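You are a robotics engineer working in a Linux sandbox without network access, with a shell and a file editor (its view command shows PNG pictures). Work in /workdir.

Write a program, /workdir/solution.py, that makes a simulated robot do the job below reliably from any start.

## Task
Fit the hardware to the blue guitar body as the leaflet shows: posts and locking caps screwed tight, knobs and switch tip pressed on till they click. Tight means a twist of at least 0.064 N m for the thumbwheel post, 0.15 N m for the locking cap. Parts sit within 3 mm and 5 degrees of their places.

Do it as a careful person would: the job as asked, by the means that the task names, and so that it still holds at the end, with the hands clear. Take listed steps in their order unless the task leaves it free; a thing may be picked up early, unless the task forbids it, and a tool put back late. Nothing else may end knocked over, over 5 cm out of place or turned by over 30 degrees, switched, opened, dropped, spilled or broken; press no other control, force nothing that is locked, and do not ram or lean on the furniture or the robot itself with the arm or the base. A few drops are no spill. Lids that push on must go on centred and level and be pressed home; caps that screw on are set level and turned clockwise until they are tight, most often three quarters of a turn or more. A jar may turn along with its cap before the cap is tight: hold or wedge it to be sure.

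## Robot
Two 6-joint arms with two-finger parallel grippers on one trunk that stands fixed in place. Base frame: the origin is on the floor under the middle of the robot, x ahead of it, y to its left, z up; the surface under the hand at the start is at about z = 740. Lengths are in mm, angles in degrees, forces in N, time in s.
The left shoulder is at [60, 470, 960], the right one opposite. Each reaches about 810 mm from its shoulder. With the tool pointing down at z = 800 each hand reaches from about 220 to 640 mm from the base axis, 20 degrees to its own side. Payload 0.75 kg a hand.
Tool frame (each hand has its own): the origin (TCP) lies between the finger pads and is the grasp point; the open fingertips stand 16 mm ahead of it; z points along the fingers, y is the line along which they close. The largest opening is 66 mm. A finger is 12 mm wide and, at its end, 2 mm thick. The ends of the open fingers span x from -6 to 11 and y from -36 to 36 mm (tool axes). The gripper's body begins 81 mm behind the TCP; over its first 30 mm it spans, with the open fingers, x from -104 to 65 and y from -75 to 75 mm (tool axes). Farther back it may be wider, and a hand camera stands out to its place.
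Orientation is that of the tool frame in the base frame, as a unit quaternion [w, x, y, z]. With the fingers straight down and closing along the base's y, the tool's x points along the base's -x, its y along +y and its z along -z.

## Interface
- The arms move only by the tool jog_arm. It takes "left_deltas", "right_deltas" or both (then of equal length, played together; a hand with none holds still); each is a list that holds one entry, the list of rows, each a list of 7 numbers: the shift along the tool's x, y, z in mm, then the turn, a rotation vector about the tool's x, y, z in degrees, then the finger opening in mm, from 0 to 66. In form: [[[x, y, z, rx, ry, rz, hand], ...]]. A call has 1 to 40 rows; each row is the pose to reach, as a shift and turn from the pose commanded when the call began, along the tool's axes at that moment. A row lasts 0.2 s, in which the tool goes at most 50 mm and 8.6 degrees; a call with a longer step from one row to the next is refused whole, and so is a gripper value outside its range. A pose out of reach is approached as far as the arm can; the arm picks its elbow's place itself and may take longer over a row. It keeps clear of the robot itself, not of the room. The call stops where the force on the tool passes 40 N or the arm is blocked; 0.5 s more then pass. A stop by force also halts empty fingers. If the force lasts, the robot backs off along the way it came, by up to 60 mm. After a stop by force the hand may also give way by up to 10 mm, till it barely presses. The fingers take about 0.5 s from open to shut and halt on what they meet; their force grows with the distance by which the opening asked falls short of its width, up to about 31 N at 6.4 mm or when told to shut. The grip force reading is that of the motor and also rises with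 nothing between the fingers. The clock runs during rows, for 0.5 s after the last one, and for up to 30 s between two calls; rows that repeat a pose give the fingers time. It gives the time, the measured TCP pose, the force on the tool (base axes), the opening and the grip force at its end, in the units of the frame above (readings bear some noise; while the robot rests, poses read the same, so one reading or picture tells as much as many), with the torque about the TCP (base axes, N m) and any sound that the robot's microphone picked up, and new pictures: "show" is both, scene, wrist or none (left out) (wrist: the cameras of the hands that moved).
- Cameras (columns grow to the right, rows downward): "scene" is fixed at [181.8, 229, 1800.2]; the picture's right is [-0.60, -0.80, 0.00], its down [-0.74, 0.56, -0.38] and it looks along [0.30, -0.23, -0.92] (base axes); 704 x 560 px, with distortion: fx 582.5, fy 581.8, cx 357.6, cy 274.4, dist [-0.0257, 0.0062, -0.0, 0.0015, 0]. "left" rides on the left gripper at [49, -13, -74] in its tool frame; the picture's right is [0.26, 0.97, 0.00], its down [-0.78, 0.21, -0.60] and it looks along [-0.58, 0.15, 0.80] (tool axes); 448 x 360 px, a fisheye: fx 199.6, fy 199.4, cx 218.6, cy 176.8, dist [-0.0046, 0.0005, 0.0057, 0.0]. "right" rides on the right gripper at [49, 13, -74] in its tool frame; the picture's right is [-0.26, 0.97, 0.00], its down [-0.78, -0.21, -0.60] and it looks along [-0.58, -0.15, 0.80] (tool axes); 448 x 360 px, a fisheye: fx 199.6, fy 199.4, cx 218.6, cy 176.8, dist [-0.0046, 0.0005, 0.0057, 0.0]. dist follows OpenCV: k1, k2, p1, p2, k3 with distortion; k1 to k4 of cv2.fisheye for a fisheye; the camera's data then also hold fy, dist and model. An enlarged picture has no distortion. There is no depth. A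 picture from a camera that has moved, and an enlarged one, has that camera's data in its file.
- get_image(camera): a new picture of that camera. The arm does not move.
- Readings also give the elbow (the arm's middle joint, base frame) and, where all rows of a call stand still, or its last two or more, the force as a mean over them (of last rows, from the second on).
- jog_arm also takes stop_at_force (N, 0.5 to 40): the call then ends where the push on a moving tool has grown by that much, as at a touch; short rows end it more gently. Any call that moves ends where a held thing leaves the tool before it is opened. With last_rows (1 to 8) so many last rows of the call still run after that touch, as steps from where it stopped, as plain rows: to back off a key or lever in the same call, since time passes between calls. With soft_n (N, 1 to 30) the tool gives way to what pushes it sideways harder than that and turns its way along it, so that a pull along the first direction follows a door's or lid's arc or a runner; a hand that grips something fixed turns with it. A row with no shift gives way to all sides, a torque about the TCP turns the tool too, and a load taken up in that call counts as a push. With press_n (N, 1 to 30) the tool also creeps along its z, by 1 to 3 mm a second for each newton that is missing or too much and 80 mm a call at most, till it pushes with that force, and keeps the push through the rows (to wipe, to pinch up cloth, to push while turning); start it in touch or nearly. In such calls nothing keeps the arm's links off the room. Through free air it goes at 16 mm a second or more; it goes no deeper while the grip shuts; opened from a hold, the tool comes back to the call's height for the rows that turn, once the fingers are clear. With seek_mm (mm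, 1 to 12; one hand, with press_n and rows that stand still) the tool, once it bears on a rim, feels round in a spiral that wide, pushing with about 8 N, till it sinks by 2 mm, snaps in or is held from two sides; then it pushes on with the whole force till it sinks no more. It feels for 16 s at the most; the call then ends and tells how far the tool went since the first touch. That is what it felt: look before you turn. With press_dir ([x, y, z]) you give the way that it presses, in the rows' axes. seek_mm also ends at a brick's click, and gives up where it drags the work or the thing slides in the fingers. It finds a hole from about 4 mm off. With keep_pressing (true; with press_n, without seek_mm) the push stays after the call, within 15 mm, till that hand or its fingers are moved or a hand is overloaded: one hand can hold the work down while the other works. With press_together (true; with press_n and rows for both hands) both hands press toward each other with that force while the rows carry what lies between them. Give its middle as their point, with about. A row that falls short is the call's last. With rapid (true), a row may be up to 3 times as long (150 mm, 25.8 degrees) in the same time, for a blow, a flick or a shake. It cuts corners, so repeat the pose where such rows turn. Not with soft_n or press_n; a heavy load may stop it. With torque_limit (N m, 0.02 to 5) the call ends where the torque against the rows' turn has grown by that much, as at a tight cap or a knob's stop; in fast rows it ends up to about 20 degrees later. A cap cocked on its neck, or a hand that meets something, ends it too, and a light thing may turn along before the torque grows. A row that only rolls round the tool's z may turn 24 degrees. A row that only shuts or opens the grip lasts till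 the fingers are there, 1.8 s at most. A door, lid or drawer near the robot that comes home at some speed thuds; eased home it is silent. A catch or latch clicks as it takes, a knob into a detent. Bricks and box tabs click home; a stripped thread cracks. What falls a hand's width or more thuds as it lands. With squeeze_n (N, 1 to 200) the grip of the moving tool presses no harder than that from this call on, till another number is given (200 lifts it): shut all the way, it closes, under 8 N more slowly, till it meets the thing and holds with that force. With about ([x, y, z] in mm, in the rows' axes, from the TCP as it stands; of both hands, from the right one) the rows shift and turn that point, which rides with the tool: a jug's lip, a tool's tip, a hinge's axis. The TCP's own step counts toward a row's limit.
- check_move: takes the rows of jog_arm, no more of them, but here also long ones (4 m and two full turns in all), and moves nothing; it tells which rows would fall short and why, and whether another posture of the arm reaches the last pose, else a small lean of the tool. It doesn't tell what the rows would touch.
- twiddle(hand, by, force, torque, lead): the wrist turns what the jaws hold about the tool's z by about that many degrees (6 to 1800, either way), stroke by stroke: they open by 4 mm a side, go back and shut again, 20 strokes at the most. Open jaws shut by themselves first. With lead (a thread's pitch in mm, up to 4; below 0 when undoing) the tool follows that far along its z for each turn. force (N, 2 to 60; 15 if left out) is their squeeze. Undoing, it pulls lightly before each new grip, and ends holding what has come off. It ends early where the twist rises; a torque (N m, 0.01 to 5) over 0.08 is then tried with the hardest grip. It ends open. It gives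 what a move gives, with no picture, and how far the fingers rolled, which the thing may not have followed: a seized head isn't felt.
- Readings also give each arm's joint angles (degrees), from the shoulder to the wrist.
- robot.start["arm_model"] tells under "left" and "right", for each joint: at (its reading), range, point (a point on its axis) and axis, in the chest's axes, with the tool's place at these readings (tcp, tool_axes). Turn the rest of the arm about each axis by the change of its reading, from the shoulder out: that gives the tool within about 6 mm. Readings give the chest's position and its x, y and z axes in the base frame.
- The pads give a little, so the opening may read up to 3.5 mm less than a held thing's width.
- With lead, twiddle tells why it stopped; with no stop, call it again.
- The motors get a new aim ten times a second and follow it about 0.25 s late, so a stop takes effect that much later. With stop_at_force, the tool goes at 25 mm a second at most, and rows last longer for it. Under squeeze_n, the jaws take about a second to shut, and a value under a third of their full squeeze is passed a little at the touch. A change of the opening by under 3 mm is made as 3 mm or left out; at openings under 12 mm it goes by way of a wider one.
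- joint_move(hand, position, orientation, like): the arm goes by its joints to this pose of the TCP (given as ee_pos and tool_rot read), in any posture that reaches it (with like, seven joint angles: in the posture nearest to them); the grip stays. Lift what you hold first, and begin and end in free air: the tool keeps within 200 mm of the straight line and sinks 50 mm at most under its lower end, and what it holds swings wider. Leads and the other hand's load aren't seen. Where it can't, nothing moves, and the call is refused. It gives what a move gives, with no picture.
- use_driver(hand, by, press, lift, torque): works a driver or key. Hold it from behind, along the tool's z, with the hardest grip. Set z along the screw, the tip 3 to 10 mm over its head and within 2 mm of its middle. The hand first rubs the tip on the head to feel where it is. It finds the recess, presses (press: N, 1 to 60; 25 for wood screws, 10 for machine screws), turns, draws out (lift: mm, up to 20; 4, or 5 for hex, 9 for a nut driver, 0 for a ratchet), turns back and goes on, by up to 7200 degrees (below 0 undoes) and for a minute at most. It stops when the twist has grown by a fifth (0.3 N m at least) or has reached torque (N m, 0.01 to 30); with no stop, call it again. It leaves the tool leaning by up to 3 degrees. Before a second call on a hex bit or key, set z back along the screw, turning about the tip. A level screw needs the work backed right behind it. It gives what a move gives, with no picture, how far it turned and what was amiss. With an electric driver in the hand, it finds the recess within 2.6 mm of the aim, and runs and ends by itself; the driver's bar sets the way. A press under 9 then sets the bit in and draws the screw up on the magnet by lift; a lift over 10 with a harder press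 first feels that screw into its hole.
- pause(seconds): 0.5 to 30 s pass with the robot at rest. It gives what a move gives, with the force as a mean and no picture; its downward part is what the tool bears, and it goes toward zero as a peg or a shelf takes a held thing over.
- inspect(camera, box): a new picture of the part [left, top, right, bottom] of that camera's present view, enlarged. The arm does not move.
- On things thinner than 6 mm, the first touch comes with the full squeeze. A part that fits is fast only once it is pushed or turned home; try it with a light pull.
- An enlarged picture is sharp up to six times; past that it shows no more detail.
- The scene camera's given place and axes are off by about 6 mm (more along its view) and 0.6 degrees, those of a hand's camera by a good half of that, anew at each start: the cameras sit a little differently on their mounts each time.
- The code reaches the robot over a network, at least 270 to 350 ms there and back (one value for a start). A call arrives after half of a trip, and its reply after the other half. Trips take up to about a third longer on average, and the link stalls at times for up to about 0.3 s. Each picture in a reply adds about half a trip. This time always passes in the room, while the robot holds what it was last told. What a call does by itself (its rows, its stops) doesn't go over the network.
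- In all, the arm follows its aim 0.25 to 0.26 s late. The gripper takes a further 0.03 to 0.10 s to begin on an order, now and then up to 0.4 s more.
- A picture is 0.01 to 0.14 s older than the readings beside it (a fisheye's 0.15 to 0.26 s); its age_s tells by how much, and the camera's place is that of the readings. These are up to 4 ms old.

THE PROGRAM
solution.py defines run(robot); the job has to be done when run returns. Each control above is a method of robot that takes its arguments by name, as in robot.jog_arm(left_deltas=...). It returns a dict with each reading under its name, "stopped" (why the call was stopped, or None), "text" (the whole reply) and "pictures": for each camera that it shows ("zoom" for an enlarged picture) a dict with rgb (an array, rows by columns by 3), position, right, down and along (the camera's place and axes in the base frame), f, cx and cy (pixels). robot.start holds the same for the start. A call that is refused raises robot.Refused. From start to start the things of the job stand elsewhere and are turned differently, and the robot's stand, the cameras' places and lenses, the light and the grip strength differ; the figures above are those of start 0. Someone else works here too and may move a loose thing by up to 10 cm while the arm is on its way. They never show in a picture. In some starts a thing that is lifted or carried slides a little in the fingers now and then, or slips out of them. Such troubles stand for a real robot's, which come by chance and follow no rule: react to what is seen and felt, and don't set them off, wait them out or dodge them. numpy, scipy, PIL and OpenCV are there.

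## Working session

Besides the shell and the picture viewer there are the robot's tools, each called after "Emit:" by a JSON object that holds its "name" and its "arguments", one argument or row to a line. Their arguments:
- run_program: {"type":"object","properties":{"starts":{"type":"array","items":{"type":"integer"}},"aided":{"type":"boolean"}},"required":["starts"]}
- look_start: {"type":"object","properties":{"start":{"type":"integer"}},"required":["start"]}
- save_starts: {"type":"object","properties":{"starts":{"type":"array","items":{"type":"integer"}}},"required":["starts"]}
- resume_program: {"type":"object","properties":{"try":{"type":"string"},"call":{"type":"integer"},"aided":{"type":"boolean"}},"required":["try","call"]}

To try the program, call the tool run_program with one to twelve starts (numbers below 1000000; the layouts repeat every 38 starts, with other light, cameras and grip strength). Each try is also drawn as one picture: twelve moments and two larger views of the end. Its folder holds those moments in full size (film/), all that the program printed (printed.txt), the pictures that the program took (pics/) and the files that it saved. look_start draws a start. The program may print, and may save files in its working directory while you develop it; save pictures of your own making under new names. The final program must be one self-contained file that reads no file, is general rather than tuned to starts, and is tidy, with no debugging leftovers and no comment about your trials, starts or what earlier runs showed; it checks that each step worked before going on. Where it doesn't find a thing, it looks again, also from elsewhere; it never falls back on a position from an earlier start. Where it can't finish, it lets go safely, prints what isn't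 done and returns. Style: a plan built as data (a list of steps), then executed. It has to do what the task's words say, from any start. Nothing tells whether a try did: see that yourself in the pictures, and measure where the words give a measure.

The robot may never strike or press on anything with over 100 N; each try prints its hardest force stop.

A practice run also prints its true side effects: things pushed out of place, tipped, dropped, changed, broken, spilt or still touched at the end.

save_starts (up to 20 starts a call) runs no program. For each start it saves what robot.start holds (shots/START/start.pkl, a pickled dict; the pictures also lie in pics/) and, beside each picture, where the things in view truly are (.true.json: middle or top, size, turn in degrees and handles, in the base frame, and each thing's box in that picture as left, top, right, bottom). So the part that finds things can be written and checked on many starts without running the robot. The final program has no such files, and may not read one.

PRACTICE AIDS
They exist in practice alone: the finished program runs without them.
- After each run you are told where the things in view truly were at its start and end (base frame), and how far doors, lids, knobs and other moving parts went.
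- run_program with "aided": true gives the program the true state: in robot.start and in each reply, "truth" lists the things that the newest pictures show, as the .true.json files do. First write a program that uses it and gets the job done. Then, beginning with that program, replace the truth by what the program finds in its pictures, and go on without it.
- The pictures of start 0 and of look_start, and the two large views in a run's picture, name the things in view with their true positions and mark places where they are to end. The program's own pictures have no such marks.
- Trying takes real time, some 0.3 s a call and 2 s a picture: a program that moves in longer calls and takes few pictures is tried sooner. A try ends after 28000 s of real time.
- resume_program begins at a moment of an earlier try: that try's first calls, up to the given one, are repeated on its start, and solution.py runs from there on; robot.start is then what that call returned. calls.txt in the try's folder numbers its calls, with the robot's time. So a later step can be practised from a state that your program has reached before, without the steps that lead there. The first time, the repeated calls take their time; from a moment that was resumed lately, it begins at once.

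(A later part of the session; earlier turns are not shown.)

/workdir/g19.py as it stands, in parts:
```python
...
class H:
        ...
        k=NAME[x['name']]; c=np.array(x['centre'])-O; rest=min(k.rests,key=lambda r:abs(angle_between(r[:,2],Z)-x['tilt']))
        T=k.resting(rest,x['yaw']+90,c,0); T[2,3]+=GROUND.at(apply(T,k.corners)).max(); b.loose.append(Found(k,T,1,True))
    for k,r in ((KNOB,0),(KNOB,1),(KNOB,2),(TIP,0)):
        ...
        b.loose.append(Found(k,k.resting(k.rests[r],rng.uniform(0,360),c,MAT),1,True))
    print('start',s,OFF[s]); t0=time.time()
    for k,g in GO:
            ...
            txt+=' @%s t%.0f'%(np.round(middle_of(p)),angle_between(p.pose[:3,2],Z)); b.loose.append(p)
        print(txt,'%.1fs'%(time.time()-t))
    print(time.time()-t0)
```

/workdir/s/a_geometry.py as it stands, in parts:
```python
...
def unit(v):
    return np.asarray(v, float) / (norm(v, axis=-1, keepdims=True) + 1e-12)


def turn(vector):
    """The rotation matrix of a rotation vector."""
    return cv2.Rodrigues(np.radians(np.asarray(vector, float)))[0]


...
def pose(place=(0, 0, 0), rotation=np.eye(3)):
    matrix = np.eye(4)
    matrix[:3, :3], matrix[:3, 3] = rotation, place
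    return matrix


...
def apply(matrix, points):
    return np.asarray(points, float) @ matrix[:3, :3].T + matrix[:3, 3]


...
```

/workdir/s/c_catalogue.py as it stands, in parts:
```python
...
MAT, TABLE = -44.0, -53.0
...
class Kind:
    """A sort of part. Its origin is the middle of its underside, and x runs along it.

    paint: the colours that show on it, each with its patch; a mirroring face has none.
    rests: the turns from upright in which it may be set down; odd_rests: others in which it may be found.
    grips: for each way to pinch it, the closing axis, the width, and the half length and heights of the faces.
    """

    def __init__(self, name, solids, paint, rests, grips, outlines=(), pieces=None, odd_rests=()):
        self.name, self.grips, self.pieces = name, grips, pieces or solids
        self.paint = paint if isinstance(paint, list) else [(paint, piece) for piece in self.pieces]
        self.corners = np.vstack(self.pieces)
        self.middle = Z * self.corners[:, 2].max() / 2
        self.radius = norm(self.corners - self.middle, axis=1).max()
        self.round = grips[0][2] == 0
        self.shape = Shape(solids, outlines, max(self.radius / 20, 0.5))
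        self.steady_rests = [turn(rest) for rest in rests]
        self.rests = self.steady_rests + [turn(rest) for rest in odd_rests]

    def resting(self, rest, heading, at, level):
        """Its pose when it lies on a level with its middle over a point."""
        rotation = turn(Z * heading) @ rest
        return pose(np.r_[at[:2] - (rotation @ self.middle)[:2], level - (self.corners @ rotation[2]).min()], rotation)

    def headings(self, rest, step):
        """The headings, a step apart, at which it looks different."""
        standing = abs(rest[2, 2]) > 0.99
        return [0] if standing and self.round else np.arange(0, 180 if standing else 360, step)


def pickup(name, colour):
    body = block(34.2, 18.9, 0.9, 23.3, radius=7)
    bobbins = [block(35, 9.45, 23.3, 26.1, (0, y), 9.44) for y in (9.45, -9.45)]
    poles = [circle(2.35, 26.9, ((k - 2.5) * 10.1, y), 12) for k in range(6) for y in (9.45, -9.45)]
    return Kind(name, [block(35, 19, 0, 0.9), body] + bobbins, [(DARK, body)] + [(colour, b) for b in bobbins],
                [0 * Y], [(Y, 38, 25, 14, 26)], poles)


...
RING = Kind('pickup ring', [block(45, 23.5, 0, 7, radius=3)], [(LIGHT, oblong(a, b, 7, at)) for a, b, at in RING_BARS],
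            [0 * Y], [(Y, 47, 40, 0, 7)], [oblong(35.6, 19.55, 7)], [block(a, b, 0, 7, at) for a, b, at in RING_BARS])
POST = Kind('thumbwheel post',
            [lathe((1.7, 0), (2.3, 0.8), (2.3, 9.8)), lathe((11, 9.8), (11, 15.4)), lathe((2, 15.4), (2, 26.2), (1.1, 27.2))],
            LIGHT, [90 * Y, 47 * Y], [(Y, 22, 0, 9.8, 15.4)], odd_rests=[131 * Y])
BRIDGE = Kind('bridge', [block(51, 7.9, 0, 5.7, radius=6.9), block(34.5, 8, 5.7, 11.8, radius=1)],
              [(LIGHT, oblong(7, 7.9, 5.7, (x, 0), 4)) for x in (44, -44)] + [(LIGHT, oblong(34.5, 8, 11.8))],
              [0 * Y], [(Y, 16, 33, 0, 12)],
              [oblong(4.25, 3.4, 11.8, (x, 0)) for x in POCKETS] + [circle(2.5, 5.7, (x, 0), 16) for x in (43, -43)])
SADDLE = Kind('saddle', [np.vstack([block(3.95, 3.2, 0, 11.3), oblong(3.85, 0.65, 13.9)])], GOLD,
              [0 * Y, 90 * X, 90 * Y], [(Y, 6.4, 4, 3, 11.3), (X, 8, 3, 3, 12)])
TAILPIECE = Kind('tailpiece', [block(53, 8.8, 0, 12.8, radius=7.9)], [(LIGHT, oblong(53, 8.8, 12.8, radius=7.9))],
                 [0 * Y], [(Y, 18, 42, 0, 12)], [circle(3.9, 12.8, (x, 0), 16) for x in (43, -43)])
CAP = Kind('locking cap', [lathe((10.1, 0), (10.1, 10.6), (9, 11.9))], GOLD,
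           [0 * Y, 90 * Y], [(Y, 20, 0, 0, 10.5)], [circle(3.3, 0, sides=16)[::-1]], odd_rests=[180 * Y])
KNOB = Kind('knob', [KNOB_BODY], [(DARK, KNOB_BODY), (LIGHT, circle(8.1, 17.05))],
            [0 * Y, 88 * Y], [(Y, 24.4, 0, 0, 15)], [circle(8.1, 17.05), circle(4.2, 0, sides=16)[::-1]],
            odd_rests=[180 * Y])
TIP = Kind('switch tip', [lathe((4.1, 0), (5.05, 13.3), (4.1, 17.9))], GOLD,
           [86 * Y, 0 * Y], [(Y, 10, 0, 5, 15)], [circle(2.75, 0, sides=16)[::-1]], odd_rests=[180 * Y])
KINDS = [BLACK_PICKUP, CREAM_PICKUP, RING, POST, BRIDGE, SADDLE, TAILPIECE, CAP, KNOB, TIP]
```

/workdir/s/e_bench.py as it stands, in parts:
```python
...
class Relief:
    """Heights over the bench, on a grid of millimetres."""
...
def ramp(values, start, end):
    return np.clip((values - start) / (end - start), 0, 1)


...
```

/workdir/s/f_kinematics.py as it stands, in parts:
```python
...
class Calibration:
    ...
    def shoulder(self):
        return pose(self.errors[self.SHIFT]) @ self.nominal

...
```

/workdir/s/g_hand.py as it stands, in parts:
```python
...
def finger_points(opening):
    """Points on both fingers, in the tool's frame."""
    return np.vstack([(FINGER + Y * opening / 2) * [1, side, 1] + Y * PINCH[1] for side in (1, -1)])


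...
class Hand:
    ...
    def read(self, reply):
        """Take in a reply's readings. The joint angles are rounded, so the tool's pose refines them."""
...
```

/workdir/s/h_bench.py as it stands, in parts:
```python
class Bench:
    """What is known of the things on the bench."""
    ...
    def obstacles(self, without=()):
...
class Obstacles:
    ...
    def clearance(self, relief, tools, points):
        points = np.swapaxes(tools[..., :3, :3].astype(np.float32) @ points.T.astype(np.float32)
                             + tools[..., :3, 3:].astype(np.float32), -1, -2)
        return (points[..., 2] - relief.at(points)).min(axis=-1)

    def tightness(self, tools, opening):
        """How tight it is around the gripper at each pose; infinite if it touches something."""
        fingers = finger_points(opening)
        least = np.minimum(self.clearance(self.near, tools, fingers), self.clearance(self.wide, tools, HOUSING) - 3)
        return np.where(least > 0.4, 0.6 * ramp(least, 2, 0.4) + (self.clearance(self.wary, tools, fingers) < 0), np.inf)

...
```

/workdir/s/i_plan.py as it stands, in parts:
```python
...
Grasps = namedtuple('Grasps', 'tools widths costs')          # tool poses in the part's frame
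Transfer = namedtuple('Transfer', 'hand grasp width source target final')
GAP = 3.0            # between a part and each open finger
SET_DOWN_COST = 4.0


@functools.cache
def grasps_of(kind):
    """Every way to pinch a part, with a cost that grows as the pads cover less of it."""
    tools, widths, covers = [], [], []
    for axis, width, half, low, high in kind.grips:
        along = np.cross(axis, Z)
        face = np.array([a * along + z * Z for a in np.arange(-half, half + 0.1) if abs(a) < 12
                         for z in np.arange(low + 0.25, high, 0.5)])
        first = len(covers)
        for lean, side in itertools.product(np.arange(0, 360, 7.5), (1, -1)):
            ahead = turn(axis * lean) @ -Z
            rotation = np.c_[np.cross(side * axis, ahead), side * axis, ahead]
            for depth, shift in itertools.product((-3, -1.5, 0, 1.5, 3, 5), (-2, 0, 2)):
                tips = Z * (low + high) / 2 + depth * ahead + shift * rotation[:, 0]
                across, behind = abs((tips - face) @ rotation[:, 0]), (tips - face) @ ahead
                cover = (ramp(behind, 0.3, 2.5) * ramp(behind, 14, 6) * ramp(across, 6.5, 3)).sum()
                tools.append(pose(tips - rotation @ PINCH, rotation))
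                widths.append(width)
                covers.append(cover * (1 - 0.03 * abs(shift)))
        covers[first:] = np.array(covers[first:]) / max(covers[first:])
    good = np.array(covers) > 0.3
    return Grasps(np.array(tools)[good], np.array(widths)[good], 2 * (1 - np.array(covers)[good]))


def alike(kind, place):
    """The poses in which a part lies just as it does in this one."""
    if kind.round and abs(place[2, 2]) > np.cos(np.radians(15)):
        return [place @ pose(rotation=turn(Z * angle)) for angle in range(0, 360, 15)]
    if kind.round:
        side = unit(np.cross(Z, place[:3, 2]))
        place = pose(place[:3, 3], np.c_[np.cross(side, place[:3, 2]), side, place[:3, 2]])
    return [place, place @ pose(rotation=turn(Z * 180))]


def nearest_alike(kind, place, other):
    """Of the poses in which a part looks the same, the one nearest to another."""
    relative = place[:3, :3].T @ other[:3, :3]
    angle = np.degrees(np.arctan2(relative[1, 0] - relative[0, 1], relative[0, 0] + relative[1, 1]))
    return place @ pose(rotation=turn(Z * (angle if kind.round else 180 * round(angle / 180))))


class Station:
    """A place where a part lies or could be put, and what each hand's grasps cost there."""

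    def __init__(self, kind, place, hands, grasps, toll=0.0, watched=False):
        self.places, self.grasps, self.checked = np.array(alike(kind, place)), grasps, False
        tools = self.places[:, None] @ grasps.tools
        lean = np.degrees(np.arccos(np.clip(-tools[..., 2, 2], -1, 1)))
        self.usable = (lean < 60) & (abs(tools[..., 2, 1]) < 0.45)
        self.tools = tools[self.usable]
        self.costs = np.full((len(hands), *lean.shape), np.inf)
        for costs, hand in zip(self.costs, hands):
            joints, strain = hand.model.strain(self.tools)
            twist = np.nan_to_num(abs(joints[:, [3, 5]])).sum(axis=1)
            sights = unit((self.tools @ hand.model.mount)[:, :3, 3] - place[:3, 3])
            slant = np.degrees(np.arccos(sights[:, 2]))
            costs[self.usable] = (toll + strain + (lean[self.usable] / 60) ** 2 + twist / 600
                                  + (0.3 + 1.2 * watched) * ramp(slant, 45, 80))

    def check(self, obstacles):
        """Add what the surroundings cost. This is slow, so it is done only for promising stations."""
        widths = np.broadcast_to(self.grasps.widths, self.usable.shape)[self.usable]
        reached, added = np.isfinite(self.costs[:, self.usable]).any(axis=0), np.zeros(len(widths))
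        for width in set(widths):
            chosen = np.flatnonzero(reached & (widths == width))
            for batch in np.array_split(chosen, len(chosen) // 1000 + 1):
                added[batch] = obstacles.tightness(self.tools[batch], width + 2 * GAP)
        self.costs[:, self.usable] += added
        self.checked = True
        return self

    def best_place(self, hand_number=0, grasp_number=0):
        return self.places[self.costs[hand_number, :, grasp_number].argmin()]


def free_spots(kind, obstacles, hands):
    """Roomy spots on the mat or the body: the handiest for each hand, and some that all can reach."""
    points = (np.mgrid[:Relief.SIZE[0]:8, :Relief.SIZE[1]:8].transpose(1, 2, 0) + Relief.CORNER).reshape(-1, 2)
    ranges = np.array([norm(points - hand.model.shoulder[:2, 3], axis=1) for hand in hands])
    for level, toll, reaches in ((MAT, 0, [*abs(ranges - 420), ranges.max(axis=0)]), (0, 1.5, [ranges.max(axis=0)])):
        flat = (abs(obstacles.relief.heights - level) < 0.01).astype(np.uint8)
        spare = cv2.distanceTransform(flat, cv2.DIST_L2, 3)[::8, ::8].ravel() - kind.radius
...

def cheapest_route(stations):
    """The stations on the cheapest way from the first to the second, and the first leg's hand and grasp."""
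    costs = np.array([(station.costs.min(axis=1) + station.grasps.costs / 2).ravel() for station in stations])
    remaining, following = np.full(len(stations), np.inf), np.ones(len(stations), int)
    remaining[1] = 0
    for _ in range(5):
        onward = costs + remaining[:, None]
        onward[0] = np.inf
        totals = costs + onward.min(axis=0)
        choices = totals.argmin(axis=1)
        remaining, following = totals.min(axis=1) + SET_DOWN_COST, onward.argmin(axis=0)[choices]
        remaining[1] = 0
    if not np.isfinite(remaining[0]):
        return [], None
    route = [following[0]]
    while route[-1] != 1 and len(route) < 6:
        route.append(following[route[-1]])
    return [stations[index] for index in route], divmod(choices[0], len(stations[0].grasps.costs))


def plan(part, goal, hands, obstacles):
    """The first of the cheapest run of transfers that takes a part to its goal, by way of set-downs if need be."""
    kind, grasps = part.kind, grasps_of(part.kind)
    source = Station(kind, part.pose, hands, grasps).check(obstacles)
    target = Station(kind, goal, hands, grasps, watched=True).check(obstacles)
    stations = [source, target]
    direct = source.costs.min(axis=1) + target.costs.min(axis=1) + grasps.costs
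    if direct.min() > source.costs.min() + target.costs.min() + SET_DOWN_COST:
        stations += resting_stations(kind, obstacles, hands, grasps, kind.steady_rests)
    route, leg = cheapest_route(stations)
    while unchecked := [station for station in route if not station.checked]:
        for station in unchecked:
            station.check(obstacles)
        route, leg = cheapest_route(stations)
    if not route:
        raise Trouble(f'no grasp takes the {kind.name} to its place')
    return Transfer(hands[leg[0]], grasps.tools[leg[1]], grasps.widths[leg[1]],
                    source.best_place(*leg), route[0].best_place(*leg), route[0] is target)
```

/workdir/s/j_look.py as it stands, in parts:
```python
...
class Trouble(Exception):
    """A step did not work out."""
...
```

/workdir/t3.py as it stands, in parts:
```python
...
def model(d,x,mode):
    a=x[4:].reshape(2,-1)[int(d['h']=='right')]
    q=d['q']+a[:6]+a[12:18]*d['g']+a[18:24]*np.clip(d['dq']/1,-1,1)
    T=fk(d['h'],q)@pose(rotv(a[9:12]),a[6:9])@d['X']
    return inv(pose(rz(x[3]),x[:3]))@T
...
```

```bash
cd /workdir; python3 - <<'E'
p='/workdir/s/i_plan.py'; t=open(p).read()
a=t.index("@functools.cache"); b=t.index("def nearest_alike")
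t=t[:a]+'''@functools.cache
def grasps_of(kind):
    """Every way to pinch a part, with a cost that grows as the pads cover less of it."""
    tools, widths, costs = [], [], []
    for axis, width, half, low, high, offset in kind.grips:
        along, middle = np.cross(axis, Z), axis * offset + Z * (low + high) / 2
        face = np.array([a * along + z * Z for a in np.arange(-half, half + 0.1) if abs(a) < 12
                         for z in np.arange(low + 0.25, high, 0.5)])
        covers = []
        for lean, side in itertools.product(np.arange(0, 360, 7.5), (1, -1)):
            ahead = turn(axis * lean) @ -Z
            rotation = np.c_[np.cross(side * axis, ahead), side * axis, ahead]
            for depth, shift in itertools.product((-3, -1.5, 0, 1.5, 3, 5), (-2, 0, 2)):
                tips = middle + depth * ahead + shift * rotation[:, 0]
                across, behind = abs((tips - face) @ rotation[:, 0]), (tips - face) @ ahead
                cover = (ramp(behind, 0.3, 2.5) * ramp(behind, 14, 6) * ramp(across, 6.5, 3)).sum()
                tools.append(pose(tips - rotation @ PINCH, rotation))
                covers.append(cover * (1 - 0.03 * abs(shift)))
        widths += [width] * len(covers)
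        costs += [2 * (1 - cover / max(covers)) + (offset != 0) if cover > 0.3 * max(covers) else np.inf for cover in covers]
    good = np.isfinite(costs)
    return Grasps(np.array(tools)[good], np.array(widths)[good], np.array(costs)[good])


def alike(kind, place):
    """The poses in which a part lies just as it does in this one."""
    if kind.round and abs(place[2, 2]) > np.cos(np.radians(35)):
        return [place @ pose(rotation=turn(Z * angle)) for angle in range(0, 360, 15)]
    if kind.round:
        side = unit(np.cross(Z, place[:3, 2]))
        place = pose(place[:3, 3], np.c_[np.cross(side, place[:3, 2]), side, place[:3, 2]])
    return [place, place @ pose(rotation=turn(Z * 180))]


'''+t[b:]
a=t.index("class Station"); b=t.index("def cheapest_route")
t=t[:a]+'''class Station:
    """A place where a part lies or could be put, and what each hand's grasps cost there.

    skews: turns by which the fingers may meet the part askew; it gives way as they shut.
    watched: whether the hand's camera needs a good view of it.
    """

    def __init__(self, kind, place, hands, grasps, toll=0.0, skews=((0, 0),), watched=False):
        middle = apply(place, kind.middle)
        self.places = np.array([pose(middle, turn(Z * yaw) @ turn(other[:3, 0] * roll)) @ pose(-middle) @ other
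                                for other in alike(kind, place) for yaw, roll in skews])
        self.grasps, self.checked, self.gap = grasps, False, GAP + 6 * (len(skews) > 1)
        tools = self.places[:, None] @ grasps.tools
        lean = np.degrees(np.arccos(np.clip(-tools[..., 2, 2], -1, 1)))
        self.usable = (lean < 60) & (abs(tools[..., 2, 1]) < 0.5)
        self.tools = tools[self.usable]
        self.costs = np.full((len(hands), *lean.shape), np.inf)
        for costs, hand in zip(self.costs, hands):
            joints, strain = hand.model.strain(self.tools)
            twist = np.nan_to_num(abs(joints[:, [3, 5]])).sum(axis=1)
            slant = np.degrees(np.arccos(unit((self.tools @ hand.model.mount)[:, :3, 3] - place[:3, 3])[:, 2]))
            costs[self.usable] = (toll + strain + (lean[self.usable] / 60) ** 2 + twist / 600
                                  + (0.3 + 1.2 * watched) * ramp(slant, 45, 80))
        self.costs += np.resize(np.abs(skews) @ [1 / 15, 1 / 6], len(self.places))[:, None]

    def check(self, obstacles):
        """Add what the surroundings cost. This is slow, so it is done only for promising stations."""
        widths = np.broadcast_to(self.grasps.widths, self.usable.shape)[self.usable]
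        reached, added = np.isfinite(self.costs[:, self.usable]).any(axis=0), np.zeros(len(widths))
        for width in set(widths):
            chosen = np.flatnonzero(reached & (widths == width))
            for batch in np.array_split(chosen, len(chosen) // 1000 + 1):
                added[batch] = obstacles.tightness(self.tools[batch], min(width + 2 * self.gap, 66))
        self.costs[:, self.usable] += added
        self.checked = True
        return self

    def best_place(self, hand_number=0, grasp_number=0):
        return self.places[self.costs[hand_number, :, grasp_number].argmin()]


def free_spots(kind, obstacles, hands):
    """Roomy spots on the mat or the body: the handiest for each hand, and some that all can reach."""
    points = (np.mgrid[:Relief.SIZE[0]:8, :Relief.SIZE[1]:8].transpose(1, 2, 0) + Relief.CORNER).reshape(-1, 2)
    ranges = np.array([norm(points - hand.model.shoulder[:2, 3], axis=1) for hand in hands])
    for level, toll, reaches in ((MAT, 0, [*abs(ranges - 420), ranges.max(axis=0)]), (0, 1.5, [ranges.max(axis=0)] * 2)):
        flat = (abs(obstacles.relief.heights - level) < 0.01).astype(np.uint8)
        room = cv2.distanceTransform(flat, cv2.DIST_L2, 3)[::8, ::8].ravel()
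        spare = np.where(room > min(kind.radius, 28) + 6, room - kind.radius, -np.inf)
        for reach in reaches * 2:
            cost = np.where(np.isfinite(spare), reach / 50 + 4 * ramp(spare, 45, -10), np.inf)
            best = cost.argmin()
            if np.isfinite(cost[best]):
                yield points[best], level, toll + 2 * ramp(spare[best], 30, 5)
                spare[norm(points - points[best], axis=1) < 50] = -np.inf


def resting_stations(kind, obstacles, hands, grasps):
    """The stations at which a part could be set down."""
    stations = []
    for (at, level, toll), rest in itertools.product(free_spots(kind, obstacles, hands), kind.steady_rests):
        for heading in kind.headings(rest, 30):
            place = kind.resting(rest, heading, at, level)
            if (abs(obstacles.relief.at(apply(place, kind.shape.points) + 3 * SCATTER[:, None]) - level) < 0.01).all():
                stations.append(Station(kind, place, hands, grasps, toll / 2))
    return stations


'''+t[b:]
a=t.index("def plan(")
t=t[:a]+'''def plan(part, goal, hands, obstacles):
    """The first of the cheapest run of transfers that takes a part to its goal, by way of set-downs if need be."""
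    kind, grasps = part.kind, grasps_of(part.kind)
    source = Station(kind, part.pose, hands, grasps).check(obstacles)
    if np.isinf(source.costs.min()):
        source = Station(kind, part.pose, hands, grasps, skews=SKEWS).check(obstacles)
    target = Station(kind, goal, hands, grasps, watched=True).check(obstacles)
    stations = [source, target]
    direct = source.costs.min(axis=1) + target.costs.min(axis=1) + grasps.costs
    if direct.min() > source.costs.min() + target.costs.min() + SET_DOWN_COST:
        stations += resting_stations(kind, obstacles, hands, grasps)
    route, leg = cheapest_route(stations)
    while unchecked := [station for station in route if not station.checked]:
        for station in unchecked:
            station.check(obstacles)
        route, leg = cheapest_route(stations)
    if not route:
        raise Trouble(f'no grasp takes the {kind.name} to its place')
    width = grasps.widths[leg[1]]
    return Transfer(hands[leg[0]], grasps.tools[leg[1]], width, min(width + 2 * source.gap, 66),
                    source.best_place(*leg), route[0].best_place(*leg), route[0] is target)
'''
t=t.replace("'hand grasp width source target final'","'hand grasp width opening source target final'")
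t=t.replace("SET_DOWN_COST = 4.0\n","SET_DOWN_COST = 4.0\nSKEWS = list(itertools.product((0, 10, -10, 20, -20, 30, -30), (0, 8, -8, 16, -16)))\n")
open(p,'w').write(t)
p='/workdir/s/c_catalogue.py'; t=open(p).read()
for a,b in (("[(Y, 38, 25, 14, 26)]","[(Y, 38, 25, 14, 26, 0)]"),("[(Y, 47, 40, 0, 7)]","[(Y, 47, 40, 0, 7, 0), (X, 9.4, 15, 0, 7, 40.3)]"),("[(Y, 22, 0, 9.8, 15.4)]","[(Y, 22, 0, 9.8, 15.4, 0)]"),("[(Y, 16, 33, 0, 12)]","[(Y, 16, 33, 0, 12, 0)]"),
 ("[(Y, 6.4, 4, 3, 11.3), (X, 8, 3, 3, 12)]","[(Y, 6.4, 4, 3, 11.3, 0), (X, 8, 3, 3, 12, 0)]"),("[(Y, 18, 42, 0, 12)]","[(Y, 17.6, 42, 0, 12, 0)]"),("[(Y, 20, 0, 0, 10.5)]","[(Y, 20, 0, 0, 10.5, 0)]"),("[(Y, 24.4, 0, 0, 15)]","[(Y, 24.4, 0, 0, 15, 0)]"),("[(Y, 10, 0, 5, 15)]","[(Y, 10, 0, 5, 15, 0)]"),
 ("the closing axis, the width, and the half length and heights of the faces.","the closing axis, the width, the faces' half length and heights,\n        and how far off its middle they lie.")):
    assert a in t,a; t=t.replace(a,b)
open(p,'w').write(t)
p='/workdir/g19.py'; t=open(p).read()
t=t.replace("T=k.resting(rest,x['yaw']+90,c,0); T[2,3]+=GROUND.at(apply(T,k.corners)).max()","T=k.resting(rest,x['yaw']+90,c,0); T[2,3]+=c[2]-apply(T,k.middle)[2] if x['tilt']==0 and 0 else GROUND.at(apply(T,k.corners)).max()")
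t=t.replace("print(txt,'%.1fs'%(time.time()-t))","print(txt,'%.1fs'%(time.time()-t)) if 'FAIL' in txt or txt.count('|')>2 or tr.opening>tr.width+7 or V else 0; legs+=txt.count('|')")
t=t.replace("t0=time.time()","t0=time.time(); legs=0; V=len(sys.argv)<4").replace("print(time.time()-t0)","print('   legs',legs,'%.1f s'%(time.time()-t0))")
open(p,'w').write(t)
E
python3 g19.py $(seq 0 19)
```

```text
start 0 (0, 0)
   legs 26 6.7 s
start 1 (50, 0)
   legs 27 4.5 s
start 2 (50, -100)
   legs 34 10.9 s
start 3 (50, -100)
   legs 30 9.4 s
start 4 (100, 0)
  pickup ring     [  4. 265. -40.] t  0 FAIL [np.float64(0.0), np.float64(0.2)] [np.float64(0.0), np.float64(0.5)] 0.2s
  bridge          [ 132. -270.  -38.] t  0 FAIL [np.float64(0.8), np.float64(0.8)] [np.float64(0.8), np.float64(0.8)] 0.2s
  tailpiece       [ 148. -373.  -38.] t  0 FAIL [np.float64(inf), np.float64(0.3)] [np.float64(inf), np.float64(0.3)] 0.3s
  locking cap     [ 180. -218.  -47.] t  0 FAIL [np.float64(1.6), np.float64(0.4)] [np.float64(inf), np.float64(0.4)] 1.2s
  locking cap     [ 180. -218.  -47.] t  0 FAIL [np.float64(1.6), np.float64(0.0)] [np.float64(inf), np.float64(0.0)] 1.0s
   legs 19 6.4 s
start 5 (50, 0)
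  switch tip      [ 143. -280.  -39.] t 86 | r 26/53>60/33 h6.8 0.2s
   legs 26 4.7 s
start 6 (100, -150)
  knob            [ 138. -253.  -31.] t 88 | r 43/70>45/19 h4.0 0.2s
   legs 32 8.5 s
start 7 (50, 0)
  bridge          [ 184. -270.  -38.] t  0 | r 37/12>37/12 h7.2 0.2s
   legs 26 4.2 s
start 8 (0, -100)
  thumbwheel post [ 248. -207.  -42.] t 90 FAIL [np.float64(inf), np.float64(0.0)] [np.float64(inf), np.float64(0.0)] 0.3s
   legs 25 5.4 s
start 9 (50, -100)
   legs 30 8.3 s
start 10 (50, -50)
  bridge          [-184. -321.  -47.] t  0 | r 33/23>30/7 h8.6 0.4s
   legs 27 4.9 s
start 11 (50, 0)
   legs 26 4.8 s
start 12 (100, 0)
  pickup ring     [ 46. 249. -40.] t  0 FAIL [np.float64(0.1), np.float64(0.2)] [np.float64(0.1), np.float64(0.5)] 0.2s
  bridge          [ 198. -300.  -38.] t  0 FAIL [np.float64(inf), np.float64(0.8)] [np.float64(inf), np.float64(0.8)] 0.3s
  tailpiece       [  96. -359.  -38.] t  0 FAIL [np.float64(0.1), np.float64(0.3)] [np.float64(0.1), np.float64(0.3)] 0.2s
   legs 24 6.2 s
start 13 (0, -100)
   legs 26 6.6 s
start 14 (0, 0)
   legs 26 5.0 s
start 15 (0, -50)
   legs 25 4.2 s
start 16 (0, 0)
   legs 27 5.2 s
start 17 (50, -50)
   legs 26 3.6 s
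start 18 (0, 0)
   legs 26 4.6 s
start 19 (100, -50)
  tailpiece       [ 168. -350.  -38.] t  0 | r 30/57>30/57 h4.7 @[ -76. -364.  -38.] t0 | r 45/19>45/19 h5.6 @[ -4. 140.   6.] t0 | l 30/8>30/8 h4.7 0.4s
   legs 31 7.8 s
```

```bash
cd /workdir; python3 - <<'E'
p='/workdir/s/i_plan.py'; t=open(p).read()
a=t.index("def free_spots"); b=t.index("def cheapest_route")
t=t[:a]+'''def resting_stations(kind, obstacles, hands, grasps):
    """Roomy places to set a part down, on the mat or the body: handy ones for each hand, and some for all."""
    grid = np.mgrid[-170:170:8, -430:430:8].reshape(2, -1).T
    stations = []
    for level, toll in ((MAT, 0), (0, 1.5)):
        room = Relief(cv2.distanceTransform((abs(obstacles.relief.heights - level) < 0.01).astype(np.uint8), cv2.DIST_L2, 3))
        points = grid[room.at(grid) > 10]
        ranges = np.array([norm(points - hand.model.shoulder[:2, 3], axis=1) for hand in hands])
        for rest in kind.steady_rests:
            for heading in kind.headings(rest, 30):
                outline = apply(kind.resting(rest, heading, np.zeros(2), 0), kind.shape.points[::7])[:, :2]
                spare = room.at(points[:, None] + outline).min(axis=1)
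                for reach in [*abs(ranges - 420)] * (level == MAT) + [ranges.max(axis=0)] * 2:
                    costs = np.where(spare > 5, reach / 50 + 4 * ramp(spare, 45, 5), np.inf)
                    if np.isfinite(costs).any():
                        best = costs.argmin()
                        stations.append(Station(kind, kind.resting(rest, heading, points[best], level), hands, grasps,
                                                toll / 2 + ramp(spare[best], 30, 5)))
                        spare[norm(points - points[best], axis=1) < 50] = 0
    return stations


'''+t[b:]
open(p,'w').write(t)
E
python3 g19.py 4 12 2 6 19 0; python3 - <<'E'
import sys; sys.argv=['x']; exec(open('/workdir/g19.py').read())
O=np.array([541.5,-6,792.7]); hands=[H(h,O) for h in SIDES]; b=Bench(); b.leaflet=pose((265,0,0)); b.leaflet_width=1; b.platform=190-O[0]
ob=b.obstacles(); G=grasps_of(CAP)
T=CAP.resting(np.eye(3),0,np.array([180,-218]),TABLE); S=Station(CAP,T,hands,G,skews=SKEWS)
ok=np.isfinite(S.costs[1][S.usable]); tools=S.tools[ok]
f=ob.clearance(ob.near,tools,finger_points(26)); h=ob.clearance(ob.wide,tools,HOUSING)-3; h2=ob.clearance(ob.wary,tools,HOUSING)
print(len(tools),f.max(),h.max(),np.minimum(f,h).max(),np.minimum(f,h2).max()); k=np.minimum(f,h).argmax(); print(tools[k], S.check(ob).costs.min())
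E
```

```text
start 4 (100, 0)
  locking cap     [ 180. -218.  -47.] t  0 FAIL [np.float64(1.6), np.float64(0.4)] [np.float64(inf), np.float64(0.4)] 1.3s
  locking cap     [ 180. -218.  -47.] t  0 FAIL [np.float64(1.6), np.float64(0.0)] [np.float64(inf), np.float64(0.0)] 1.0s
   legs 25 10.2 s
start 12 (100, 0)
   legs 28 6.9 s
start 2 (50, -100)
   legs 32 10.4 s
start 6 (100, -150)
   legs 34 10.2 s
start 19 (100, -50)
   legs 29 7.6 s
start 0 (0, 0)
   legs 26 6.2 s
7420 -0.1630745 14.68306 -1.4822884 -0.1630745
[[  -0.72   -0.41    0.56  175.79]
 [  -0.12    0.87    0.48 -224.61]
 [  -0.68    0.28   -0.68  -34.16]
 [   0.      0.      0.      1.  ]] inf
```

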